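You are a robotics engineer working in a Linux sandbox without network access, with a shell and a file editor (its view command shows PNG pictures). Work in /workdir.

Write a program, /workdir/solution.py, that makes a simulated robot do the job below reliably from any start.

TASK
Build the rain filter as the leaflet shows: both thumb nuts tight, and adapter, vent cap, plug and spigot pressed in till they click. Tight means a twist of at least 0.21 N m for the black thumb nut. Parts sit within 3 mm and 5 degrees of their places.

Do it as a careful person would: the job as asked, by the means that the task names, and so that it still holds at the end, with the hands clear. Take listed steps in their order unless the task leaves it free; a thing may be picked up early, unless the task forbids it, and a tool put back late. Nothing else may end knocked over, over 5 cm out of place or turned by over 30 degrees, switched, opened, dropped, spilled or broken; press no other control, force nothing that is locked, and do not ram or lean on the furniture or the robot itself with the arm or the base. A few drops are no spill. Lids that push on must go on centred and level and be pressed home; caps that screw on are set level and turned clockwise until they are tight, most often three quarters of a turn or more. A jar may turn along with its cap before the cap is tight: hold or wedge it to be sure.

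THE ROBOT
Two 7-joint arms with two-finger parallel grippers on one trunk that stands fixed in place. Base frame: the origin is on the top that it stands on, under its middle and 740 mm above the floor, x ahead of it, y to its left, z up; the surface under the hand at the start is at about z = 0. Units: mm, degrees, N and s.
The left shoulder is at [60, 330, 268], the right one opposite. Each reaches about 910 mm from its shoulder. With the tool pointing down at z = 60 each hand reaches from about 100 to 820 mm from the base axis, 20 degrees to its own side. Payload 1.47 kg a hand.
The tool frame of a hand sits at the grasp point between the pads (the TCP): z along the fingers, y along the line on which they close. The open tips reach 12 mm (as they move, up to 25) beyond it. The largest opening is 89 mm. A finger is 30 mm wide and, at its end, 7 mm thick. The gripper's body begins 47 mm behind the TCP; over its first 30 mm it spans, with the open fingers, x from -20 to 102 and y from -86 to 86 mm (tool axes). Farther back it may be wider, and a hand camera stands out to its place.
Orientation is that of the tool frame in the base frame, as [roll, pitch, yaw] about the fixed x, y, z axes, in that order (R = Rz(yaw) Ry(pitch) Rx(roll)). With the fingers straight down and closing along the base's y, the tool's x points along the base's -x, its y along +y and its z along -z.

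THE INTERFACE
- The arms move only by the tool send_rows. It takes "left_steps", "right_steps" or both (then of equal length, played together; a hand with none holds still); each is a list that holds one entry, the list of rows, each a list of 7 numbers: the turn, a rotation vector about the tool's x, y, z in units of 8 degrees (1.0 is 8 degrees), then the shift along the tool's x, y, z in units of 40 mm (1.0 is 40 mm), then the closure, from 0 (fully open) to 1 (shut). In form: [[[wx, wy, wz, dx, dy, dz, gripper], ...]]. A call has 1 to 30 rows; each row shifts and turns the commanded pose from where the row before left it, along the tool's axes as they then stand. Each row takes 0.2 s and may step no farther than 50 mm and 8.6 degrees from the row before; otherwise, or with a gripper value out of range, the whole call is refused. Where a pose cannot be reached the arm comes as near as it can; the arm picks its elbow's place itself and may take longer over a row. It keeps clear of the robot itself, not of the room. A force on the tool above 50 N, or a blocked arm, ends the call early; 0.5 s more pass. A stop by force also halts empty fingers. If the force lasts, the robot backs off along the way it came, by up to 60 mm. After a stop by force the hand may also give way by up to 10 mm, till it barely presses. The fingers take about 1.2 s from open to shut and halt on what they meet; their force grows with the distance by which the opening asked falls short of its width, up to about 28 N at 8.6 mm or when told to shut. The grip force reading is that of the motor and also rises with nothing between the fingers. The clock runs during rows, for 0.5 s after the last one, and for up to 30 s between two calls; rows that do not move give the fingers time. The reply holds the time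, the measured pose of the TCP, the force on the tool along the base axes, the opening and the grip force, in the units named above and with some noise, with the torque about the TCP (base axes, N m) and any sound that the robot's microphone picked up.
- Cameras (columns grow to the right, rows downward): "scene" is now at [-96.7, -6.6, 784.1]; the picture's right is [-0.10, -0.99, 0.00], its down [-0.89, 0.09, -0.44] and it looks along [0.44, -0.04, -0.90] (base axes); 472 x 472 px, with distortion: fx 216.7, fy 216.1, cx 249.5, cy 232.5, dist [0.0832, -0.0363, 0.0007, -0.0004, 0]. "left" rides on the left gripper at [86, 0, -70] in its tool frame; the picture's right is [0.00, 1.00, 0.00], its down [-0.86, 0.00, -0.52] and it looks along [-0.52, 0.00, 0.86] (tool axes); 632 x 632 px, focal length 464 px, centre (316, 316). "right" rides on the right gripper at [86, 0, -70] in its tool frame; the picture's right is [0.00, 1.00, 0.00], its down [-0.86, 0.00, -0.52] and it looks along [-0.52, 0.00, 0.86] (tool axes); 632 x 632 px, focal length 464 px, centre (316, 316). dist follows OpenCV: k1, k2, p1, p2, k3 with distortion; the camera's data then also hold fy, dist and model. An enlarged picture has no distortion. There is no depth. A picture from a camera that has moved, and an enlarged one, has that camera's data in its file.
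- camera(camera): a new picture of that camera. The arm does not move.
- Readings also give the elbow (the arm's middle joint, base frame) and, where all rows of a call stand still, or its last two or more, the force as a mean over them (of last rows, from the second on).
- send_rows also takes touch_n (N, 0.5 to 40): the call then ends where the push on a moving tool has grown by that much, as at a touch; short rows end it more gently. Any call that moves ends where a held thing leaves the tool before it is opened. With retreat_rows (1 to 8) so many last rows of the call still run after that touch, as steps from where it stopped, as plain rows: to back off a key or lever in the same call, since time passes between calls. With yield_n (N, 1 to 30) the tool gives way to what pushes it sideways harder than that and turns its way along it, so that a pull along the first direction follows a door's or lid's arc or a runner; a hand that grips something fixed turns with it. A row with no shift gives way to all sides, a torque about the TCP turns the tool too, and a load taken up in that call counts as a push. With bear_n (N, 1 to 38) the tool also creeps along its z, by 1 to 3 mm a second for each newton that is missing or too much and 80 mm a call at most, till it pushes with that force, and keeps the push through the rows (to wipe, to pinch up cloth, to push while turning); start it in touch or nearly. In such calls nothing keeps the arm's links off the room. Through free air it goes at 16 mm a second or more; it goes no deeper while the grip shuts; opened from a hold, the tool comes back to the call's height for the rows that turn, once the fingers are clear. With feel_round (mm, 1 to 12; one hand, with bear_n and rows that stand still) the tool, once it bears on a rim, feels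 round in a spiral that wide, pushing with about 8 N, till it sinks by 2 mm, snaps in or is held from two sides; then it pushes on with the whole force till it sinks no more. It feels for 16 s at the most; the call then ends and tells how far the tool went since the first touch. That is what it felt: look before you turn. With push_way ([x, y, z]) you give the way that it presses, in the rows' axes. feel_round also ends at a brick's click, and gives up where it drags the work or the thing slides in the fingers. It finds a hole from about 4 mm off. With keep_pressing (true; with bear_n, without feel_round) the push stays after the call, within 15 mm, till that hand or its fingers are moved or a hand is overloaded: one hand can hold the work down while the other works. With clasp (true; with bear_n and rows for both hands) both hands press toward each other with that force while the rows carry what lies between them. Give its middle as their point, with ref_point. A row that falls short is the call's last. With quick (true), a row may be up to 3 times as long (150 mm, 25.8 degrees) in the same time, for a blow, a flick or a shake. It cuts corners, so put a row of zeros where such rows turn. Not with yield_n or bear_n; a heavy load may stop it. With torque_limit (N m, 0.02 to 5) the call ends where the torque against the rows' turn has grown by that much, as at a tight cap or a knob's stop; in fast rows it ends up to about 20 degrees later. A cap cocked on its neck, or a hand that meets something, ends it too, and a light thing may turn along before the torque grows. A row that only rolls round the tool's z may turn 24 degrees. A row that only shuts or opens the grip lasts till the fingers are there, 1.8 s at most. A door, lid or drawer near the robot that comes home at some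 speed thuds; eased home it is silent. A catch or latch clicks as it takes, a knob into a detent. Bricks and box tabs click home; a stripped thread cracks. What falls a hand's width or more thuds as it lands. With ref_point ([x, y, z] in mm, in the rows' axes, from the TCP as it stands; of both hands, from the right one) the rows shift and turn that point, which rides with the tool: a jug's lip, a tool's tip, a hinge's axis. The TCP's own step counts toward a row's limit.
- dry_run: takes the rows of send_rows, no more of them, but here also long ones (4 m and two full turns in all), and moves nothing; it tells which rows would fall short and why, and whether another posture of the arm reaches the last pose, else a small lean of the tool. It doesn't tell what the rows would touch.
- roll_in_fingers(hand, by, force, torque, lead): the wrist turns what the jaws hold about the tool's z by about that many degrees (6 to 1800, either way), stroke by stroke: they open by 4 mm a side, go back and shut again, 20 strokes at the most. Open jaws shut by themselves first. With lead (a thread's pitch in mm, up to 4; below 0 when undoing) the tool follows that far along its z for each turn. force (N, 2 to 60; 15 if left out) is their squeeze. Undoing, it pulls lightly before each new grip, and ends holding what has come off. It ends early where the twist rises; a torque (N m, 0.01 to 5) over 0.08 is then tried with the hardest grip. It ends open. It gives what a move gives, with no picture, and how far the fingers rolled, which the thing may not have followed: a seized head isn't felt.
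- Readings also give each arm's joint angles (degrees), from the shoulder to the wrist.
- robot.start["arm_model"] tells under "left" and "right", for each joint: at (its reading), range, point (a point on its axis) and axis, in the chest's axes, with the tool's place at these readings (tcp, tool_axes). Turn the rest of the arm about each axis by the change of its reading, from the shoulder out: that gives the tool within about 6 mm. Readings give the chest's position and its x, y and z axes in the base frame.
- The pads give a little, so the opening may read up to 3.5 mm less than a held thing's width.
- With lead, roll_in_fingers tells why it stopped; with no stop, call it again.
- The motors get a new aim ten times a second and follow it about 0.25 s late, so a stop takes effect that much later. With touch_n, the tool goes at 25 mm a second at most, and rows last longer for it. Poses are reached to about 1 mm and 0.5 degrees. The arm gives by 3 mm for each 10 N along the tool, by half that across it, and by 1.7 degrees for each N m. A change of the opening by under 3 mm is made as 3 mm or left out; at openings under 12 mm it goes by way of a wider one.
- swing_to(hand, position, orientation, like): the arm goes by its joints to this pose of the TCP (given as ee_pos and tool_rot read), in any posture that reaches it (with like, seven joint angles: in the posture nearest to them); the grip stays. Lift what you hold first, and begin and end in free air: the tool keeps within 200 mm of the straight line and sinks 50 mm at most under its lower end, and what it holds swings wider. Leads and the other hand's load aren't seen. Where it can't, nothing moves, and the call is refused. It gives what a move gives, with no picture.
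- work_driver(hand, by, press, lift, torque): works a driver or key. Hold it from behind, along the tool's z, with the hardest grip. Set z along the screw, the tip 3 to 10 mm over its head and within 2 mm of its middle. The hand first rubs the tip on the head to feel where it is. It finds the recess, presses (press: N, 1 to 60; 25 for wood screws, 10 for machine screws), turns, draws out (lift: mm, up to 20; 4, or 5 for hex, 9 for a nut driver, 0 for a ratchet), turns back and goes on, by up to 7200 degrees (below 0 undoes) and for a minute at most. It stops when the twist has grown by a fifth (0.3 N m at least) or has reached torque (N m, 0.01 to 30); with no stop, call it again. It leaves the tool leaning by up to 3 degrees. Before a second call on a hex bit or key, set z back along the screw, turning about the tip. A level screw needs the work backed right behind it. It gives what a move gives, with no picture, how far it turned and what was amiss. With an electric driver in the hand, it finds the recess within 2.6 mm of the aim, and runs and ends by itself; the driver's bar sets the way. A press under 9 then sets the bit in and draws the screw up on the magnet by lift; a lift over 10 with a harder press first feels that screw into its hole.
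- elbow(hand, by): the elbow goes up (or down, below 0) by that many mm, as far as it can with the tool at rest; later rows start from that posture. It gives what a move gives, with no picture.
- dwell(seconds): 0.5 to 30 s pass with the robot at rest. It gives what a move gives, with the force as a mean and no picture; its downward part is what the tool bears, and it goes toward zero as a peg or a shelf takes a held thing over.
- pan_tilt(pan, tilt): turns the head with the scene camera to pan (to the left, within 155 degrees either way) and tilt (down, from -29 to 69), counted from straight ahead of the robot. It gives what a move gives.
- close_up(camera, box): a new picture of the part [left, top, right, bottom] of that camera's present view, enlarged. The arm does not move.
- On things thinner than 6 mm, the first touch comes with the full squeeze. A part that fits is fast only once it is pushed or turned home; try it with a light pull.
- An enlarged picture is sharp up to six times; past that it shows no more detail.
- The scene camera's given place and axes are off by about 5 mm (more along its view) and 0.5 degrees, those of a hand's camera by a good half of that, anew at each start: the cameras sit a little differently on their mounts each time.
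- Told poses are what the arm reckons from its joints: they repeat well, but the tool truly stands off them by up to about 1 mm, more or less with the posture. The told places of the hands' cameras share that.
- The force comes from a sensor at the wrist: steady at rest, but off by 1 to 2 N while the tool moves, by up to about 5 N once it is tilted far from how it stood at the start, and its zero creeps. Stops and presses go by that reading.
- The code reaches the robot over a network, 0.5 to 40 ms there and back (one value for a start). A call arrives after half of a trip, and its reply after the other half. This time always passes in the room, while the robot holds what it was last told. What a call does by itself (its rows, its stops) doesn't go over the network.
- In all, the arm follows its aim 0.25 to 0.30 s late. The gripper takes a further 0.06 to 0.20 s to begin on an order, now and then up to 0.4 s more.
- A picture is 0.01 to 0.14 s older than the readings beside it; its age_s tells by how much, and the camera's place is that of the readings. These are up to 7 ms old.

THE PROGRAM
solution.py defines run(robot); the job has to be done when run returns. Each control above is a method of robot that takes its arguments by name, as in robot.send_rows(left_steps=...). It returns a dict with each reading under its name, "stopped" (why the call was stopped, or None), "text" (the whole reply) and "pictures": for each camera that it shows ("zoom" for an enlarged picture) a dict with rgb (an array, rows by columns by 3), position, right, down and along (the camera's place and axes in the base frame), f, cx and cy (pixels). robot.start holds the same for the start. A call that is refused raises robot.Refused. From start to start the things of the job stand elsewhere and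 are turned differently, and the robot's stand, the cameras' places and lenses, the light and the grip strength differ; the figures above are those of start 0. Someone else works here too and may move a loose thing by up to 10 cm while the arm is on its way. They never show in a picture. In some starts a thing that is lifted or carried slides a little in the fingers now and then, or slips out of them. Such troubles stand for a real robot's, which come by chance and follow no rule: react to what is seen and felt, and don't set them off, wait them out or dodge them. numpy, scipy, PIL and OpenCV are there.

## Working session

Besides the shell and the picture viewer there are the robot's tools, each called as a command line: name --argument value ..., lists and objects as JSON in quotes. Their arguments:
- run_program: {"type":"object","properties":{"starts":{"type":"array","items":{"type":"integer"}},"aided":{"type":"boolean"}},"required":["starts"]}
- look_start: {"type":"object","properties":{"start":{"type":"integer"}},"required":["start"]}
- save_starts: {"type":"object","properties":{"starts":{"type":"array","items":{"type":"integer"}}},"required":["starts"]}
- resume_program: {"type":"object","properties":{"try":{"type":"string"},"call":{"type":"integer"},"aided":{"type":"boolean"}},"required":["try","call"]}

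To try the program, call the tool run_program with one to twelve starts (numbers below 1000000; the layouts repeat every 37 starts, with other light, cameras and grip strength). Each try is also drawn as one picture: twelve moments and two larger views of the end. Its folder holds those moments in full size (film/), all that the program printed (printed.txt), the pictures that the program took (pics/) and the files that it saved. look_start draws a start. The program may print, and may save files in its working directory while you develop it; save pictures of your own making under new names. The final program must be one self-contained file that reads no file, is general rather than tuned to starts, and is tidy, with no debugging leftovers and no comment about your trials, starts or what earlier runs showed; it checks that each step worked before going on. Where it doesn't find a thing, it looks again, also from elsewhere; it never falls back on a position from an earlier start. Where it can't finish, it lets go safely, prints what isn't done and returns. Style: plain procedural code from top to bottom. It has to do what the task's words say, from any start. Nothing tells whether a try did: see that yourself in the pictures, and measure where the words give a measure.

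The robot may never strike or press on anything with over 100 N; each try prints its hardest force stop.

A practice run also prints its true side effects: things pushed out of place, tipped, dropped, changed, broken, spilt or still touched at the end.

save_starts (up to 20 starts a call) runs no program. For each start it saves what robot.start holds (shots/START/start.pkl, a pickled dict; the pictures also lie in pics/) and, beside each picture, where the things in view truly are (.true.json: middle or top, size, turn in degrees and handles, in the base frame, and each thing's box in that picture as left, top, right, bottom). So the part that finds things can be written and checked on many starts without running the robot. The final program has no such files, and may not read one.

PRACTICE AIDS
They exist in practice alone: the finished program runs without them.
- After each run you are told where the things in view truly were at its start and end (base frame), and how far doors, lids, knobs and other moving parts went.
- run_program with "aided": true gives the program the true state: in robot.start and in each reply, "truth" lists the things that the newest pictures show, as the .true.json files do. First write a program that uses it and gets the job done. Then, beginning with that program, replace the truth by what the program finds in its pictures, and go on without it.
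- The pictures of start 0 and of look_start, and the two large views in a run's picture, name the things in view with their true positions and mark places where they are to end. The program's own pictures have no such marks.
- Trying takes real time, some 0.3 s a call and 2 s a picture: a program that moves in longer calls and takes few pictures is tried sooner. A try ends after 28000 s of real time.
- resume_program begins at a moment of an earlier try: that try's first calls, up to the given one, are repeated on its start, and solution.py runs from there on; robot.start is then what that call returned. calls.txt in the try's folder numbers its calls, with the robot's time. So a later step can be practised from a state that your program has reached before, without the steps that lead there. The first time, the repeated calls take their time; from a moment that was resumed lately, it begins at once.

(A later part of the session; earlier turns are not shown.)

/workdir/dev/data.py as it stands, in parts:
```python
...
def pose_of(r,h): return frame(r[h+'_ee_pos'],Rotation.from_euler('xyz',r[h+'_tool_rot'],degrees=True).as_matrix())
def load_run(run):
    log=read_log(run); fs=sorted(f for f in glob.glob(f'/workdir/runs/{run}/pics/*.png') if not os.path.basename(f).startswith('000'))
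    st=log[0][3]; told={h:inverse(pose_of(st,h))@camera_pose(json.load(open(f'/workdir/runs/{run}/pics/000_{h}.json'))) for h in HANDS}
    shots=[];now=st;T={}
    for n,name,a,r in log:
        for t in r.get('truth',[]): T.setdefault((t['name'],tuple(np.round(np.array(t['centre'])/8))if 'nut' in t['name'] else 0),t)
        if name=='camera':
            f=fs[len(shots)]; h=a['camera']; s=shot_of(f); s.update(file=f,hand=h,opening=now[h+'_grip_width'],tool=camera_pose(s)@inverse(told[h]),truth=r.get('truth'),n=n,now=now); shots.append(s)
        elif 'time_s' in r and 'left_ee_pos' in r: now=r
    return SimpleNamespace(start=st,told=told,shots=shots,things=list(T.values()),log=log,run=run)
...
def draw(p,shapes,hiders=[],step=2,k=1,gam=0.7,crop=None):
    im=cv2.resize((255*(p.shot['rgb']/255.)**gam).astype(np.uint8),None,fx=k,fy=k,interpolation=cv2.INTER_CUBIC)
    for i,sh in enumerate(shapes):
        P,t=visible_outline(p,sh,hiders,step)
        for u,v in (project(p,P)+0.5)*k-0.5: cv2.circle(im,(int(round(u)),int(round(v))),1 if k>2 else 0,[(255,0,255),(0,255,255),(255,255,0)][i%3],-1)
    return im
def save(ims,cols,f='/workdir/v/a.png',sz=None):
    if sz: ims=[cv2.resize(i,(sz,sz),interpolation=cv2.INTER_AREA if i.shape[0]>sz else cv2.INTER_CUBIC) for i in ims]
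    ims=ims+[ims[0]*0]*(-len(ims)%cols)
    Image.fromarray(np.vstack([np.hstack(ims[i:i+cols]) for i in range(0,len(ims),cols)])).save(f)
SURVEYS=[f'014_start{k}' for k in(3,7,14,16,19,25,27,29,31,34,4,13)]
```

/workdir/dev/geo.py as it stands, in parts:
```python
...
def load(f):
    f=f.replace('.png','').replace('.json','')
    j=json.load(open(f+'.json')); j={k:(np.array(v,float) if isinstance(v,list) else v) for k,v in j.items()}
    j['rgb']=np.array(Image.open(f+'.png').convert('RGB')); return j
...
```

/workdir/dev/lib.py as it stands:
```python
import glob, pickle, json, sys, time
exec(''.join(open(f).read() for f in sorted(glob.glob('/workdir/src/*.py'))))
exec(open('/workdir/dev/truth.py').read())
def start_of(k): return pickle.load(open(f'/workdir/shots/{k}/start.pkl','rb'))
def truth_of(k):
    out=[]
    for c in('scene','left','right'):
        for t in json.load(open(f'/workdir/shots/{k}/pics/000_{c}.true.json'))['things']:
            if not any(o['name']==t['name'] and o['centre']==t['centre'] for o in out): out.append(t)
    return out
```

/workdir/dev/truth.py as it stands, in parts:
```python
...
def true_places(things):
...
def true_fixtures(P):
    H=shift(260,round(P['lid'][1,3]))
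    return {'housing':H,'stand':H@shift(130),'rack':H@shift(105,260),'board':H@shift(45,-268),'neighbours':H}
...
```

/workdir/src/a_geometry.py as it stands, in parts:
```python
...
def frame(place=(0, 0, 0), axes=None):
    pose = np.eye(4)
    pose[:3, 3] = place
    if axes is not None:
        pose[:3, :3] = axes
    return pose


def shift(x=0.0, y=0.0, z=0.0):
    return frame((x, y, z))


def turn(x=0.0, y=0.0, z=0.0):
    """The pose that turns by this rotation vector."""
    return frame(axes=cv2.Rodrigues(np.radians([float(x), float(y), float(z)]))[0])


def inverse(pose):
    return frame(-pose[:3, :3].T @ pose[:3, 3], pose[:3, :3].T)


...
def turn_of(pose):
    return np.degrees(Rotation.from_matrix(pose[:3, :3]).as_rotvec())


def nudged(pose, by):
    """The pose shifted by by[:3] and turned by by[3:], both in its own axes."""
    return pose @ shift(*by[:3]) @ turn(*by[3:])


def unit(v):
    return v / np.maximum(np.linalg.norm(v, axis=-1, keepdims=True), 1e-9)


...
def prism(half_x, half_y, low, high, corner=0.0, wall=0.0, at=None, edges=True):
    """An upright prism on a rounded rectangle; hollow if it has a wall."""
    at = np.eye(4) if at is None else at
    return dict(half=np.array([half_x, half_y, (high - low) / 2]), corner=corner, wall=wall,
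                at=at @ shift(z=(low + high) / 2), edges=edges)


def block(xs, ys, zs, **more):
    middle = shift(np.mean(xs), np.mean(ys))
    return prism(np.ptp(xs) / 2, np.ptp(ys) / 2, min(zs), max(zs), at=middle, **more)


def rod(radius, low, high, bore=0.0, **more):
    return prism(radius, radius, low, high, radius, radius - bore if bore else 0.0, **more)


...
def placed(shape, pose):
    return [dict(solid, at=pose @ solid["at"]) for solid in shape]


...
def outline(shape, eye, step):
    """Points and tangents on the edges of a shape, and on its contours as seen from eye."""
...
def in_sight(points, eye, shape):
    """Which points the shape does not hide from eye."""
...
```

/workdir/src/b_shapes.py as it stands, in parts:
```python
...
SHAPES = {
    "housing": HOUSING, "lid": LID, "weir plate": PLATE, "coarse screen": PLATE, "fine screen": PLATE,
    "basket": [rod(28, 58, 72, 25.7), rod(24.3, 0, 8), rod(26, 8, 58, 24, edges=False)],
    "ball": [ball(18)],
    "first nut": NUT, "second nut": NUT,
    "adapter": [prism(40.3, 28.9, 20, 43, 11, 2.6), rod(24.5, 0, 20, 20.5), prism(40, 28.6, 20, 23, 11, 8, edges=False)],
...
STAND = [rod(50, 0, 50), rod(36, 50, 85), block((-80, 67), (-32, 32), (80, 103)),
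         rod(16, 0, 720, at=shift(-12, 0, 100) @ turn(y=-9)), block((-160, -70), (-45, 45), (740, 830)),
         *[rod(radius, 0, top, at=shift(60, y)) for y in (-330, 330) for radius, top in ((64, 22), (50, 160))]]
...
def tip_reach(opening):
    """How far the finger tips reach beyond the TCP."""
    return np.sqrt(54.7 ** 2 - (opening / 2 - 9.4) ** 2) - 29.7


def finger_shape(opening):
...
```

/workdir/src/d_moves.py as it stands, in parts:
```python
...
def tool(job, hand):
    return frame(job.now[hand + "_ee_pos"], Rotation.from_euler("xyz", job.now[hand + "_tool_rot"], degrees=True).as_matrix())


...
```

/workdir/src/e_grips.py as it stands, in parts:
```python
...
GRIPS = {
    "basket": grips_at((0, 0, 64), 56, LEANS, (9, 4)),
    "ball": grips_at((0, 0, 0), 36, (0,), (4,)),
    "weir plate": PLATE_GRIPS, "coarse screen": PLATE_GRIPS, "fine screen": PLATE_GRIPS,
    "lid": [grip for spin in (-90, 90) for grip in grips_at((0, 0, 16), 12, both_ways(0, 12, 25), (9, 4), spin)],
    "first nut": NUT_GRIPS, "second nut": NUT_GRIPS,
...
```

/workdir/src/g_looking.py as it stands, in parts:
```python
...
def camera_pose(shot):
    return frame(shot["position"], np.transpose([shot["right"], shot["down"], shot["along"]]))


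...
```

View /workdir/v/a.png

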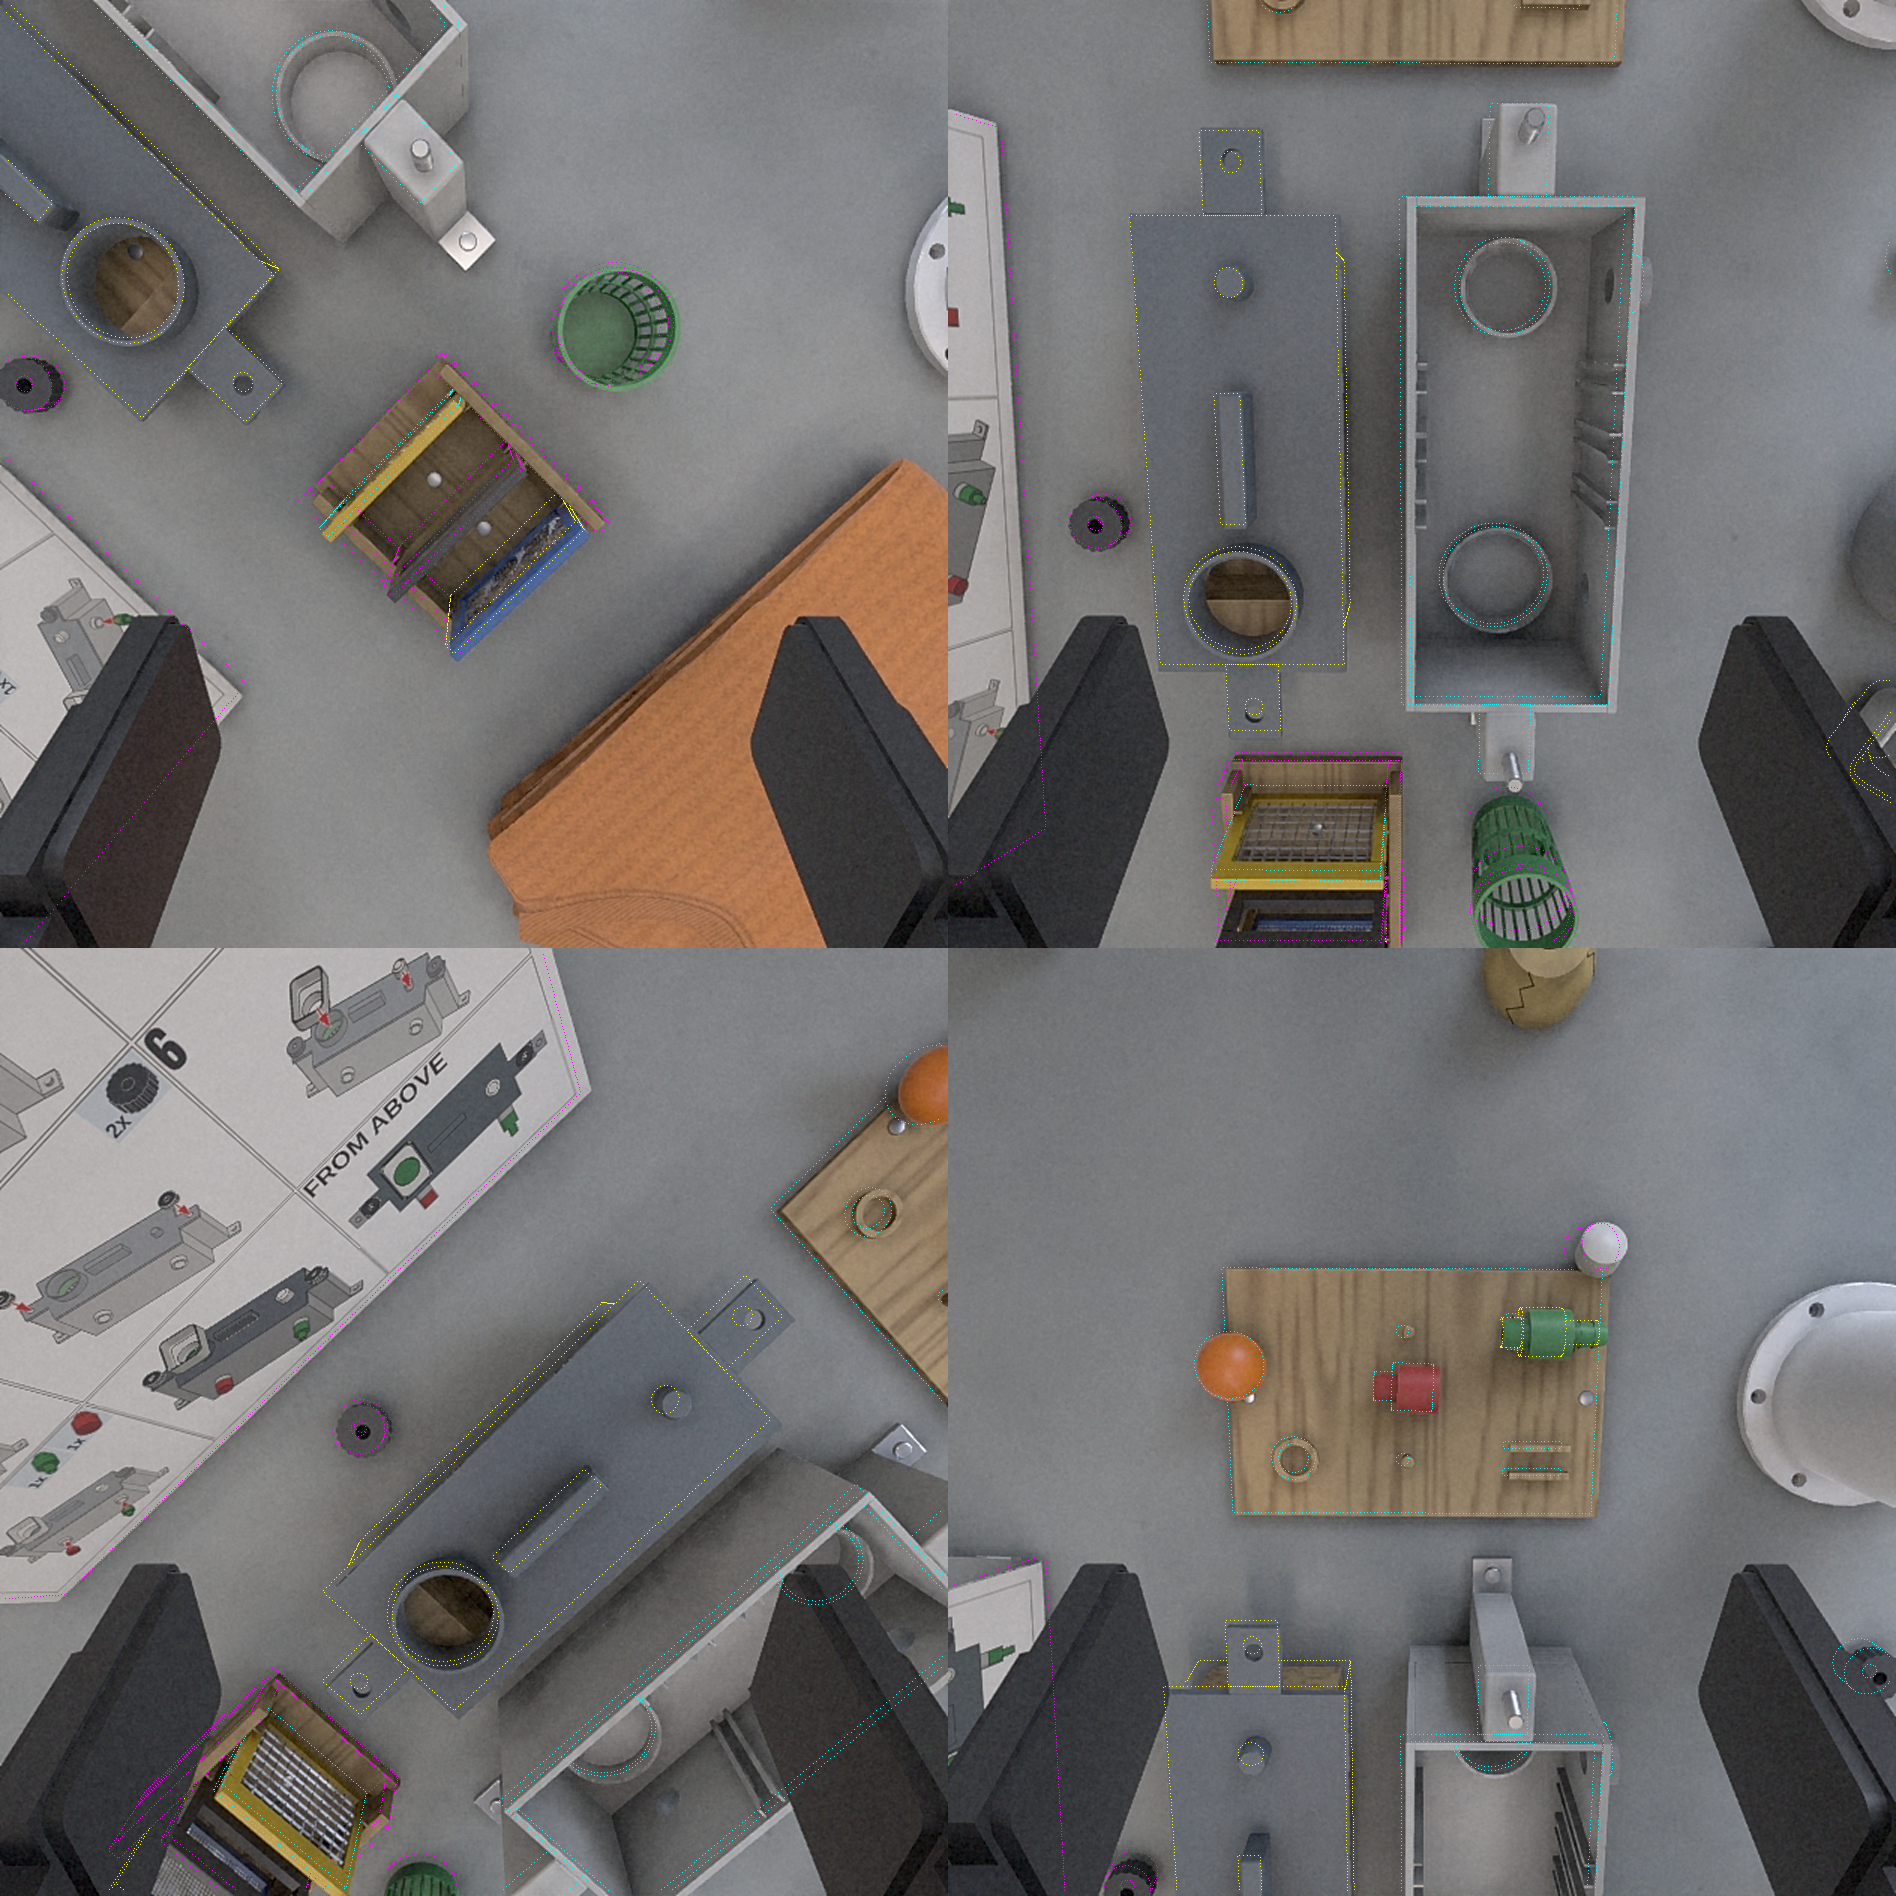

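```bash
cd /workdir && cat > dev/t4.py <<'E'
exec(open('/workdir/dev/data.py').read())
np.set_printoptions(precision=2,suppress=True,linewidth=150)
for run in SURVEYS[:2]:
    d=load_run(run)
    for s in d.shots:
        m=inverse(pose_of(s['now'],s['hand']))@camera_pose(s); print(s['hand'],m[:3,3],turn_of(m),s['now'][s['hand']+'_ee_pos'],s['age_s'])
E
python3 dev/t4.py
```

```text
right [ 85.78   0.68 -69.26] [-24.4  -24.45  87.65] [330.6, -394.0, 463.7] 0.036
right [ 86.08  -0.84 -69.58] [-24.5  -24.34  87.69] [290.3, -189.4, 463.8] 0.041
right [ 85.92  -0.93 -69.64] [-24.42 -24.27  87.61] [290.3, -189.4, 463.8] 0.033
right [ 85.96  -0.93 -69.73] [-24.42 -24.27  87.61] [290.3, -189.4, 463.7] 0.035
left [ 86.31   0.36 -70.99] [-24.37 -24.44  87.65] [291.4, 488.6, 462.4] 0.042
left [ 86.86   0.26 -71.11] [-24.4  -24.47  87.65] [330.0, 204.5, 462.8] 0.04
left [ 86.73   0.18 -71.05] [-24.4  -24.48  87.66] [330.0, 204.4, 462.8] 0.043
left [ 86.86   0.18 -71.1 ] [-24.4  -24.48  87.66] [330.0, 204.5, 462.7] 0.035
left [ 86.09   0.06 -71.07] [-24.4  -24.41  87.67] [451.4, 188.3, 302.7] 0.05
left [ 86.95   0.19 -71.18] [-24.37 -24.45  87.66] [338.3, 188.6, 302.9] 0.034
left [ 87.1   -0.24 -70.8 ] [-24.42 -24.38  87.62] [154.5, 150.2, 302.4] 0.029
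left [ 86.71   0.25 -70.84] [-24.4  -24.45  87.66] [138.1, -71.2, 302.8] 0.024
left [ 86.66   0.5  -71.07] [-24.35 -24.45  87.61] [299.7, -55.1, 302.9] 0.025
left [ 86.13   0.41 -71.27] [-24.31 -24.38  87.67] [451.5, -71.4, 302.5] 0.033
left [ 86.71   0.35 -70.99] [-24.39 -24.41  87.67] [397.4, -287.5, 278.3] 0.033
left [ 86.31   0.21 -70.78] [-24.38 -24.45  87.63] [299.6, -325.6, 303.3] 0.051
right [ 85.67  -0.41 -69.74] [-24.33 -24.35  87.61] [44.4, -458.8, 293.6] 0.045
right [ 85.7    0.64 -69.5 ] [-24.38 -24.37  87.5 ] [330.6, -394.5, 464.1] 0.044
right [ 86.17  -0.79 -69.33] [-24.36 -24.47  87.52] [289.9, -189.0, 464.1] 0.048
right [ 86.17  -0.79 -69.33] [-24.37 -24.47  87.52] [289.9, -189.0, 464.1] 0.033
right [ 86.17  -0.79 -69.33] [-24.36 -24.47  87.52] [289.9, -189.0, 464.0] 0.032
left [ 86.36   0.31 -71.19] [-24.48 -24.45  87.58] [291.2, 489.0, 462.5] 0.02
left [ 86.63   0.22 -71.18] [-24.39 -24.36  87.53] [329.8, 204.9, 462.6] 0.028
left [ 86.6    0.22 -71.09] [-24.4  -24.36  87.53] [329.8, 204.9, 462.6] 0.047
left [ 86.63   0.22 -71.18] [-24.4  -24.36  87.53] [329.8, 204.9, 462.5] 0.045
left [ 86.23   0.29 -71.13] [-24.47 -24.37  87.55] [451.2, 89.3, 302.0] 0.034
left [ 87.09   0.05 -71.01] [-24.41 -24.37  87.56] [339.1, 89.2, 302.5] 0.018
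left [ 87.01  -0.05 -71.04] [-24.37 -24.35  87.6 ] [155.4, 50.1, 302.7] 0.042
left [ 87.18   0.5  -71.14] [-24.44 -24.34  87.58] [139.2, -94.2, 282.2] 0.032
left [ 86.64   0.13 -71.19] [-24.47 -24.38  87.54] [299.6, -154.9, 302.3] 0.045
left [ 86.35   0.12 -70.97] [-24.49 -24.4   87.58] [451.1, -171.1, 302.3] 0.025
left [ 86.72  -0.03 -71.23] [-24.41 -24.36  87.55] [397.2, -386.8, 278.1] 0.046
left [ 86.96   0.15 -71.06] [-24.36 -24.38  87.51] [300.2, -348.8, 278.0] 0.038
right [ 86.82   0.05 -69.39] [-24.38 -24.38  87.6 ] [139.3, -519.6, 304.2] 0.017
```

```bash
cd /workdir && cat > src/f_fitting.py <<'E'


# ---------------------------------------------------------------- fitting shapes to pictures

def picture_from(shot, tool_pose, mount, opening):
    rgb = cv2.GaussianBlur(shot["rgb"].astype(np.float32), (0, 0), 0.7)
    return SimpleNamespace(rgb=rgb / np.median(rgb[::4, ::4]), tool=tool_pose, eye=tool_pose @ mount, opening=opening,
                           f=shot["f"], middle=np.array([shot["cx"], shot["cy"]]) - 0.5, size=np.array(rgb.shape[1::-1]))


def project(picture, points):
    local = (points - picture.eye[:3, 3]) @ picture.eye[:3, :3]
    return local[..., :2] / np.maximum(local[..., 2:], 1e-3) * picture.f + picture.middle


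def in_picture(picture, pixels):
    return ((pixels > 3) & (pixels < picture.size - 4)).all(-1)


def sample(image, pixels):
    return cv2.remap(image, pixels.astype(np.float32), None, cv2.INTER_LINEAR, borderMode=cv2.BORDER_REPLICATE)


def visible_outline(picture, shape, hiders, step=None):
    eye = picture.eye[:3, 3]
    points, tangents = outline(shape, eye, step or max(np.linalg.norm(shape[0]["at"][:3, 3] - eye) * 5 / picture.f, 1.2))
    keep = in_picture(picture, project(picture, points))
    keep[keep] = in_sight(points[keep], eye, shape + hiders)
    return points[keep], tangents[keep]


def edge_profiles(picture, points, tangents, pose, reach):
    """How strong an edge lies at each half pixel across the outline, and how the outline moves with the pose."""
    pixels = project(picture, points)
    along = unit(project(picture, points + 0.1 * tangents) - pixels)
    across = along[:, ::-1] * (-1, 1)
    line = pixels[:, None] + across[:, None] * np.arange(-reach - 0.5, reach + 0.6, 0.5)[:, None]
    values = sum(sample(picture.rgb, line + k * along[:, None]) for k in (-2, 0, 2)) / 3
    strength = np.linalg.norm(values[:, 2:] - values[:, :-2], axis=2)
    ways = [np.tile(axis, (len(points), 1)) for axis in pose[:3, :3].T]
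    ways += [np.cross(np.radians(axis), points - pose[:3, 3]) for axis in pose[:3, :3].T]
    return strength, np.transpose([((project(picture, points + 0.01 * way) - pixels) * across).sum(1) / 0.01 for way in ways])


def belief(strength):
    """From 0 to 1, how surely this is an edge."""
    return strength ** 2 / (strength ** 2 + 0.06 ** 2)


def rough_step(strength, slopes, gone, spread):
    """By narrowing random tries, the step of the pose that puts most of the outline on edges."""
    rng, rows, reach = np.random.default_rng(0), np.arange(len(slopes)), strength.shape[1] // 2
    mean, scatter = np.zeros(6), np.diag(spread ** 2)
    ridges = belief(strength) * (strength >= ndimage.maximum_filter1d(strength, 3))
    for blur in (5, 3.5, 2.5, 2):
        near = ndimage.gaussian_filter1d(ndimage.maximum_filter1d(ridges, int(blur) * 2 - 1), blur / 2)
        near[:, [0, -1]] = near.mean()
        tries = np.vstack([mean, rng.multivariate_normal(mean, scatter, 900)])
        hits = near[rows, np.clip(np.rint(2 * tries @ slopes.T).astype(int) + reach, 0, 2 * reach)]
        best = tries[np.argsort(0.012 * (((gone + tries) / spread) ** 2).sum(1) - hits.mean(1))[:40]]
        mean, scatter = best[0], np.cov(best.T)
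    return mean


def nearest_edges(strength):
    """For each profile, the offset of the edge that counts and the belief in it."""
    reach, rows = strength.shape[1] // 2, np.arange(len(strength))
    offsets = np.arange(1 - reach, reach) / 2
    before, here, after = strength[:, :-2], strength[:, 1:-1], strength[:, 2:]
    ridges = here * (here >= before) * (here > after)
    best = (ridges * np.exp(-(offsets / reach * 3) ** 2)).argmax(1)
    a, b, c = before[rows, best], here[rows, best], after[rows, best]
    return offsets[best] + np.clip(0.25 * (a - c) / np.minimum(a - 2 * b + c, -1e-9), -0.3, 0.3), belief(ridges[rows, best])


def fit(sights, pose, spread, search=12):
    """The pose, within about spread of this one, at which a shape's outline lies on the edges in pictures, and the
    share of the outline that does. Each sight is a picture, the shape and what else may hide it."""
    spread, gone, share = np.array(spread, float), np.zeros(6), 0.0
    for reach in ([search] if search else []) + [3, 2, 2]:
        outlines = [(picture, *visible_outline(picture, placed(shape, pose), hiders)) for picture, shape, hiders in sights]
        profiles = [edge_profiles(*seen, pose, reach) for seen in outlines if len(seen[1])]
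        if sum(len(slopes) for strength, slopes in profiles) < 10:
            return pose, 0.0
        strength, slopes = (np.vstack(part) for part in zip(*profiles))
        if reach > 3:
            step = rough_step(strength, slopes, gone, spread)
        else:
            (offsets, sure), step = nearest_edges(strength), np.zeros(6)
            for k in range(8):
                weight = sure / (1 + ((offsets - slopes @ step) / (reach * 0.3)) ** 2) * min(0.5, 60 / len(sure))
                step = np.linalg.solve((slopes.T * weight) @ slopes + np.diag(spread ** -2.0), (slopes.T * weight) @ offsets - gone / spread ** 2)
            share = np.mean(sure * np.exp(-((offsets - slopes @ step) / 1.2) ** 2))
        pose, gone = nudged(pose, step), gone + step
    return pose, share
E
cat >> dev/data.py <<'E'
def fingers_of(p): return placed(finger_shape(p.opening),p.tool)
E
sed -i "s/tool=camera_pose(s)@inverse(told\[h\])/tool=pose_of(now,h),ctool=camera_pose(s)@inverse(NOM)/; s/^def load_run(run):/NOM=frame((86,0,-70),turn(y=-31)[:3,:3]@turn(z=90)[:3,:3])\ndef load_run(run):/" dev/data.py
cat > dev/t4.py <<'E'
exec(open('/workdir/dev/data.py').read())
np.set_printoptions(precision=2,suppress=True,linewidth=150)
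print(turn_of(NOM))
def fedges(o,a=16,b=15,c=7,e=2,g=1,L=37):
    tip,inner=tip_reach(o),o/2
    return [s for side in(-1,1) for s in(block((-a,a),(side*(inner+e),side*(inner+c)),(tip-L,tip)),block((-b,b),(side*inner,side*(inner+e)),(tip-L+g,tip-g)))]
ims=[]
for run in SURVEYS[:2]:
    d=load_run(run); h='left'
    ps=[picture_from(s,np.eye(4),NOM,s['opening']) for s in d.shots[5:8]]
    t=time.time(); pose,share=fit([(p,fedges(p.opening),[]) for p in ps],np.eye(4),(3,3,4,.4,.4,.4),search=30); print(pose[:3,3],turn_of(pose),share,time.time()-t)
    for p,s in zip(ps,d.shots[5:8]):
        p.shot=s; im=draw(p,[placed(fedges(p.opening),pose)],step=1,k=2,gam=.5); c=int(project(p,np.array([0,-p.opening/2,0]))[0]*2); c=max(c-380,0); ims.append(im[-640:,c:c+640])
save(ims,3)
E
python3 dev/t4.py
```

```text
[-24.29 -24.29  87.6 ]
[ 0.26  1.92 -4.29] [-0.05  0.03 -0.03] 0.4223256805769192 0.16429591178894043
[ 0.6   2.71 -3.51] [-0.15  0.03  0.14] 0.36689855990084763 0.17848944664001465
```

View /workdir/v/a.png

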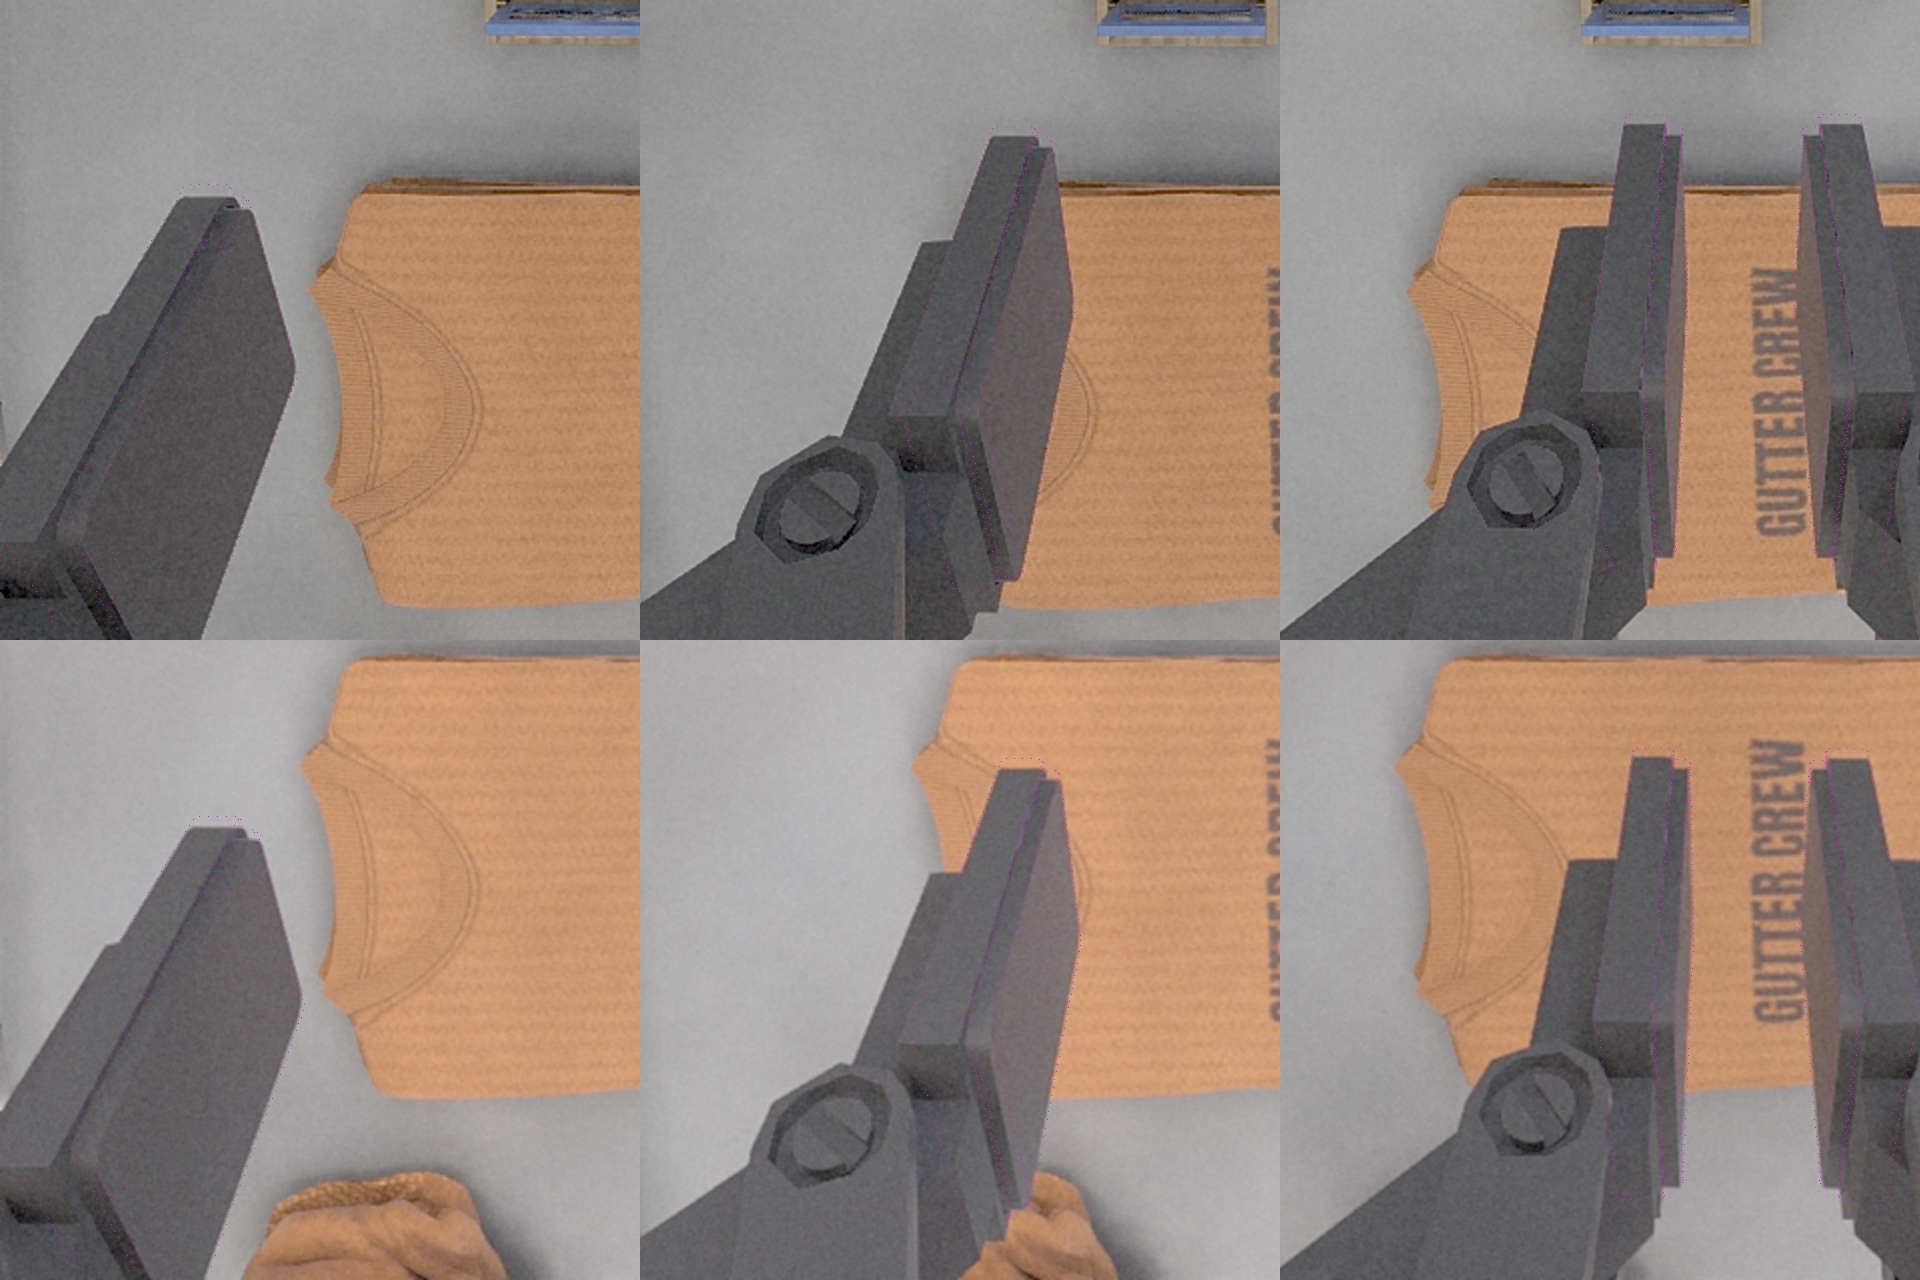

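```bash
cd /workdir && cat > dev/ba.py <<'E'
exec(open('/workdir/dev/data.py').read())
np.set_printoptions(precision=2,suppress=True,linewidth=170)
def solve_ba(obs,dims,keys,nloc,x,prior,reaches=(3,2,2),dprior=1.0,verbose=True):
    """obs: list of (fn(dims,x)->(picture,shape,hiders), idx of local unknowns, step); x local unknown vector with prior sigma"""
    dims=dict(dims); x=np.array(x,float); d0=np.array([dims[k] for k in keys]); N=len(x)+len(keys)
    for reach in reaches:
        Js=[]
        for fn,idx,step in obs:
            p,sh,hid=fn(dims,x); eye=p.eye[:3,3]; P,t=outline(sh,eye,step); q=project(p,P); ok=in_picture(p,q); ok[ok]=in_sight(P[ok],eye,sh+hid)
            if ok.sum()<8: continue
            al=unit(project(p,P+.1*t)-q); n=al[:,::-1]*(-1,1)
            off,sure=nearest_edges(edge_profiles(p,P[ok],t[ok],np.eye(4),reach)[0]); cols=[];ids=[]
            for i in list(idx)+list(range(len(x),N)):
                for e in(1e-3,-1e-3):
                    y=x.copy(); dd=dict(dims)
                    if i<len(x): y[i]+=e
                    else: dd[keys[i-len(x)]]+=e
                    p2,sh2,_=fn(dd,y); P2=outline(sh2,p2.eye[:3,3],step)[0]
                    if len(P2)==len(P):
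                        c=((project(p2,P2)-q)*n).sum(1)[ok]/e
                        if np.abs(c).max()>1e-6: cols.append(c); ids.append(i)
                        break
            Js.append((np.array(cols).T,np.array(ids),off,sure))
        sig=np.r_[prior,np.full(len(keys),dprior)]; gone=np.r_[x,[dims[k] for k in keys]-d0]; dx=np.zeros(N)
        for it in range(8):
            A=np.diag(sig**-2.0); b=-gone/sig**2; res=[]
            for J,ids,off,sure in Js:
                e=off-J@dx[ids]; w=sure/(1+(e/(reach*.3))**2); A[np.ix_(ids,ids)]+=(J.T*w)@J; b[ids]+=(J.T*w)@off; res.append(np.abs(e[sure>.5]))
            dx=np.linalg.solve(A,b)
        x+=dx[:len(x)]
        for k,v in zip(keys,dx[len(x):]): dims[k]+=v
        if verbose: print('reach',reach,'n',sum(map(len,res)),'med',np.median(np.concatenate(res)).round(3),flush=True)
    sd=np.sqrt(np.diag(np.linalg.inv(A)))[len(x):]
    if verbose: print(' '.join(f'{k}={dims[k]:.2f}'+('?' if s>.15 else '') for k,s in zip(keys,sd)))
    return dims,x
def moved(p,eye):
    q=SimpleNamespace(**vars(p)); q.eye=eye; return q
E
cat > dev/ba1.py <<'E'
exec(open('/workdir/dev/ba.py').read())
D=dict(hx=49,hy=114,top=95,wall=4,br=30,bi=27.9,bz=30,fr=23.5,fi=21.3,fz=46,px=12,py=150,pz=95,lx=49,ly=114,lz=3,hdx=6,hdy=31,hdz=27,cr=28,ci=25.5,cz=20.5,nr=6.7,nz=15.3,tx=14,ty=152,hr=4.8,bx=105,by=70,bt=8,sr=3.8,sz=114,fx=12,fy=172,ft=3)
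def model(d,H):
    d=SimpleNamespace(**d)
    h=[prism(d.hx,d.hy,0,d.top,wall=d.wall,edges='top'),prism(45,110,0,20,edges=False),rod(d.br,0,d.bz,d.bi,at=shift(y=72),edges='top'),rod(d.fr,0,d.fz,d.fi,at=shift(y=-82),edges='top')]
    l=[prism(d.lx,d.ly,0,d.lz,edges='top'),prism(d.hdx,d.hdy,3,d.hdz,edges='top'),rod(d.cr,3,d.cz,d.ci,at=shift(y=72),edges='top'),rod(d.nr,3,d.nz,at=shift(y=-82),edges='top')]
    for s in(-1,1):
        h+=[block((-d.px,d.px),(s*114,s*d.py),(0,d.pz),edges='top'),rod(d.sr,95,d.sz,at=shift(y=s*138),edges='top'),block((-d.fx,d.fx),(s*150,s*d.fy),(0,d.ft),edges='top')]
        l+=[block((-d.tx,d.tx),(s*114,s*d.ty),(0,d.lz),edges='top'),rod(d.hr,0,d.lz,at=shift(y=s*138),edges='top')]
    return placed(h,H)+placed(l,H@shift(130,0,50))+placed([prism(d.bx,d.by,0,d.bt,edges='top')],H@shift(45,-268))
mode=sys.argv[1]; obs=[];x=[];pr=[];info=[]
for run in SURVEYS[:12:2]+SURVEYS[-1:]:
    d=load_run(run); P=true_places(d.things); P.update(true_fixtures(P)); H=P['housing']
    ss=[s for s in d.shots if s['hand']=='left']
    ps=[picture_from(s,s[mode],NOM,s['opening']) for s in ss]
    # initial mount: fit the station in the camera frames
    m=len(x); x+=[0]*6; pr+=[3,3,4,.4,.4,.4]
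    fp=[picture_from(s,np.eye(4),NOM,s['opening']) for s in ss[1:4]]
    pose,_=fit([(p,[b for b in finger_shape(p.opening) if b['edges']],[]) for p in fp],np.eye(4),(3,3,4,.2,.2,.2),search=30)
    M=inverse(NOM)@inverse(pose)@NOM; x[m:m+6]=[*M[:3,3],*turn_of(M)]
    for p,s in list(zip(ps,ss))[4:]+[(ps[1],ss[1])]:
        hid=fingers_of(p)+STAND+[q for n in P if n in GRIPS and n!='lid' for q in placed(SHAPES[n],P[n])]
        if len(visible_outline(p,model(D,H),hid,5)[0])<150: continue
        i=len(x); x+=[0]*3; pr+=[.6]*3
        obs.append(((lambda dd,y,p=p,m=m,i=i,H=H,hid=hid:(moved(p,frame(y[i:i+3])@p.tool@nudged(NOM,y[m:m+6])),model(dd,H),hid)),[*range(m,m+6),*range(i,i+3)],5)); info.append((run,m,i,s))
D1,x=solve_ba(obs,D,[],0,x,pr,reaches=(5,3,2))
D1,x=solve_ba(obs,D,list(D) if mode=='tool' else [],0,x,pr,reaches=(3,2))
o=np.array([x[i:i+3] for _,_,i,_ in info]); df=np.array([s['ctool'][:3,3]-s['tool'][:3,3] for *_,s in info])
print('offset mean',o.mean(0),'sd',o.std(0),'diff mean',df.mean(0),'sd',df.std(0),'corr',[np.corrcoef(o[:,k],df[:,k])[0,1].round(2) for k in range(3)])
for r,m in sorted({(r,m) for r,m,_,_ in info}): print(r,x[m:m+6])
pickle.dump((D1,{r:x[m:m+6] for r,m,_,_ in info}),open(f'/workdir/dev/ba1_{mode}.pkl','wb'))
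E
(OMP_NUM_THREADS=1 python3 dev/ba1.py ctool > /tmp/c.txt 2>&1 &) ; time OMP_NUM_THREADS=1 python3 dev/ba1.py tool; cat /tmp/c.txt
```

```text
reach 5 n 28371 med 0.418
reach 3 n 28432 med 0.336
reach 2 n 27901 med 0.32

reach 3 n 28456 med 0.167
reach 2 n 28048 med 0.151
hx=49.01 hy=114.01 top=94.37? wall=4.10 br=30.04 bi=27.67 bz=29.45? fr=23.56 fi=21.17 fz=45.48? px=11.72 py=149.76 pz=93.56? lx=49.26 ly=114.06 lz=4.33? hdx=5.17 hdy=31.56 hdz=25.47? cr=27.99 ci=25.46 cz=21.58? nr=6.38 nz=16.38? tx=13.87 ty=151.77 hr=4.73 bx=104.76 by=69.85 bt=7.13? sr=2.85 sz=114.44? fx=11.62 fy=171.83 ft=3.76?
offset mean [ 0.06 -0.01  0.  ] sd [0.56 0.45 0.27] diff mean [ 0.25 -0.02  1.21] sd [0.29 0.23 0.19] corr [np.float64(0.19), np.float64(0.21), np.float64(0.36)]
014_start13 [ 2.59  0.3   4.83  0.06 -0.41  0.03]
014_start14 [-0.03  0.43 -5.69 -0.18 -0.01 -0.16]
014_start19 [ 1.36 -1.75  3.47 -0.16 -0.1   0.08]
014_start27 [ 0.83 -1.18 -3.38 -0.16 -0.11  0.35]
014_start3 [-2.79 -1.65  4.41 -0.04  0.01 -0.16]
014_start31 [ 0.46 -0.45 -3.73 -0.07 -0.08  0.29]
014_start4 [-3.49 -2.56 -2.45 -0.02 -0.25 -0.08]
reach 5 n 28437 med 0.395
reach 3 n 28201 med 0.341
reach 2 n 27517 med 0.32

reach 3 n 28292 med 0.338
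reach 2 n 27721 med 0.316

offset mean [-0.12  0.04 -0.01] sd [0.51 0.47 0.49] diff mean [ 0.25 -0.02  1.21] sd [0.29 0.23 0.19] corr [np.float64(-0.02), np.float64(-0.03), np.float64(-0.03)]
014_start13 [ 1.42  1.12  5.55  0.31 -0.13 -0.  ]
014_start14 [-1.48  1.05 -4.4   0.05  0.19 -0.18]
014_start19 [ 0.16 -1.64  4.23  0.    0.2   0.07]
014_start27 [ 0.04 -1.33 -2.51 -0.1   0.09  0.37]
014_start3 [-4.05 -1.8   4.97  0.03  0.25 -0.2 ]
014_start31 [-1.12  0.48 -2.73  0.19  0.17  0.27]
014_start4 [-4.92 -1.85 -1.5   0.16 -0.01 -0.09]
real	1m10.298s
user	1m8.885s
sys	0m0.455s
```

```bash
cd /workdir && cat > dev/ba2.py <<'E'
s=open('/workdir/dev/ba1.py').read(); exec(s[:s.index("mode=sys")])
D1,M1=pickle.load(open('/workdir/dev/ba1_tool.pkl','rb'))
D=dict(D1,top=95,bt=8,bz=30,fz=46,lz=5,cz=22,nz=17,pz=94.3,hdz=26.2,sz=115,ft=4.4)
F=dict(a=16,ar=2,at=-1,c=7,b=15,br_=2,g=-2,L=36,p=0,t1=0,t2=0)
D.update(F)
def fmodel(d,o):
    d=SimpleNamespace(**d); tip=tip_reach(o)+d.t1*(o-50)/40+d.t2*((o-50)/40)**2; out=[]
    for side in(-1,1):
        at=shift(0,side*o/2,tip)@turn(x=-90*side)
        up=-side
        out+=[prism(d.b,d.L/2,d.p,2,d.br_,at=at@shift(y=up*(d.g-d.L/2))),prism(d.a,19,2,d.c,d.ar,at=at@shift(y=up*(d.at-19)),edges='top')]
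    return out
def fhide(o): return [s for i,s in enumerate(finger_shape(o)) if i%4==1]
obs=[];x=[];pr=[];info=[]
for run in M1:
    d=load_run(run); P=true_places(d.things); P.update(true_fixtures(P)); H=P['housing']
    ss=[s for s in d.shots if s['hand']=='left']
    ps=[picture_from(s,s['tool'],NOM,s['opening']) for s in ss]
    m=len(x); x+=list(M1[run]); pr+=[3,3,4,.4,.4,.4]; info.append((run,m))
    for p,s in list(zip(ps,ss))[4:]+[(ps[1],ss[1])]:
        hid=fingers_of(p)+STAND+[q for n in P if n in GRIPS and n!='lid' for q in placed(SHAPES[n],P[n])]
        if len(visible_outline(p,model(D,H),hid,5)[0])<150: continue
        i=len(x); x+=[0]*3; pr+=[.6]*3
        obs.append(((lambda dd,y,p=p,m=m,i=i,H=H,hid=hid:(moved(p,frame(y[i:i+3])@p.tool@nudged(NOM,y[m:m+6])),model(dd,H),hid)),[*range(m,m+6),*range(i,i+3)],5))
    info[-1]+=([((lambda dd,y,p=p,m=m:(moved(p,nudged(NOM,y[m:m+6])),fmodel(dd,p.opening),fhide(p.opening))),[*range(m,m+6)],1.0) for p in ps[1:4]],)
keys=[k for k in D1 if k not in('top','bt','hx','hy')]
D,x=solve_ba(obs,D,keys,0,x,pr,reaches=(3,2))
fobs=sum([i[2] for i in info],[])
D,_=solve_ba([(lambda dd,y,f=f:f(dd,x),[],st) for f,_,st in fobs],D,list(F),0,[],[],reaches=(10,7,5,3,2),dprior=2)
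D,x2=solve_ba(obs+fobs,D,keys+list(F),0,x,pr,reaches=(5,3,2,2))
for r,m,_ in info: print(r,x[m:m+6],x2[m:m+6])
pickle.dump((D,{r:x2[m:m+6] for r,m,_ in info}),open('/workdir/dev/ba2.pkl','wb'))
ims=[]
for f,_,_ in fobs[:6]:
    p,sh,hid=f(D,x2); p.shot={'rgb':np.clip(p.rgb*120,0,255)}
    im=draw(p,[sh],hid,step=1,k=3,gam=.6); c=int(project(p,np.array([0,-p.opening/2,0]))[0]*3); c=max(c-380,0); ims.append(im[-900:,c:c+640])
save(ims,3)
E
time OMP_NUM_THREADS=1 python3 dev/ba2.py
```

```text
reach 3 n 27929 med 0.167
reach 2 n 27815 med 0.152
wall=4.10 br=30.04 bi=27.67 bz=30.08 fr=23.56 fi=21.17 fz=46.13 px=11.72 py=149.77 pz=94.22 lx=49.26 ly=114.06 lz=5.00 hdx=5.17 hdy=31.56 hdz=26.10 cr=27.99 ci=25.46 cz=22.23 nr=6.38 nz=17.08 tx=13.86 ty=151.75 hr=4.73 bx=104.76 by=69.85 sr=2.75 sz=115.30 fx=11.62 fy=171.84 ft=4.41
reach 10 n 8612 med 2.039
reach 7 n 8023 med 1.745
reach 5 n 7607 med 1.445
reach 3 n 5759 med 0.901
reach 2 n 4385 med 0.547
a=16.15 ar=1.40? at=-2.24 c=6.87 b=14.72 br_=3.01 g=-1.47 L=37.26 p=0.05 t1=-0.32 t2=-0.01
reach 5 n 35274 med 0.217
reach 3 n 35403 med 0.186
reach 2 n 34847 med 0.17
reach 2 n 34676 med 0.168
wall=4.11 br=30.04 bi=27.67 bz=30.03 fr=23.56 fi=21.17 fz=46.11 px=11.72 py=149.77 pz=94.17 lx=49.26 ly=114.06 lz=4.98 hdx=5.16 hdy=31.56 hdz=26.09 cr=27.99 ci=25.46 cz=22.22 nr=6.38 nz=17.08 tx=13.86 ty=151.76 hr=4.73 bx=104.75 by=69.83 sr=2.75 sz=115.31 fx=11.63 fy=171.83 ft=4.35 a=15.64 ar=1.22 at=-1.82 c=7.02 b=14.64 br_=3.10 g=-1.46 L=37.27 p=-0.01 t1=0.13 t2=-0.45
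014_start3 [-2.76 -1.52  3.75 -0.04  0.   -0.16] [-1.93 -1.39  3.3  -0.02 -0.06 -0.14]
014_start14 [-0.03  0.57 -6.35 -0.17 -0.01 -0.15] [-0.09  0.72 -6.16 -0.15  0.   -0.16]
014_start19 [ 1.4  -1.56  2.8  -0.14 -0.1   0.08] [ 0.9  -0.77  3.32 -0.1  -0.07  0.07]
014_start27 [ 0.85 -0.99 -4.05 -0.15 -0.11  0.35] [ 0.9  -0.71 -3.92 -0.13 -0.11  0.35]
014_start31 [ 0.48 -0.27 -4.4  -0.06 -0.08  0.29] [ 0.26  0.11 -4.05 -0.03 -0.06  0.3 ]
014_start4 [-3.88 -2.34 -3.23 -0.01 -0.25 -0.08] [-2.75 -2.2  -2.99  0.01 -0.3  -0.06]
014_start13 [ 2.61  0.46  4.17  0.07 -0.41  0.03] [ 2.97  0.92  3.95  0.1  -0.41  0.02]
real	2m34.947s
user	2m33.896s
sys	0m0.358s
```

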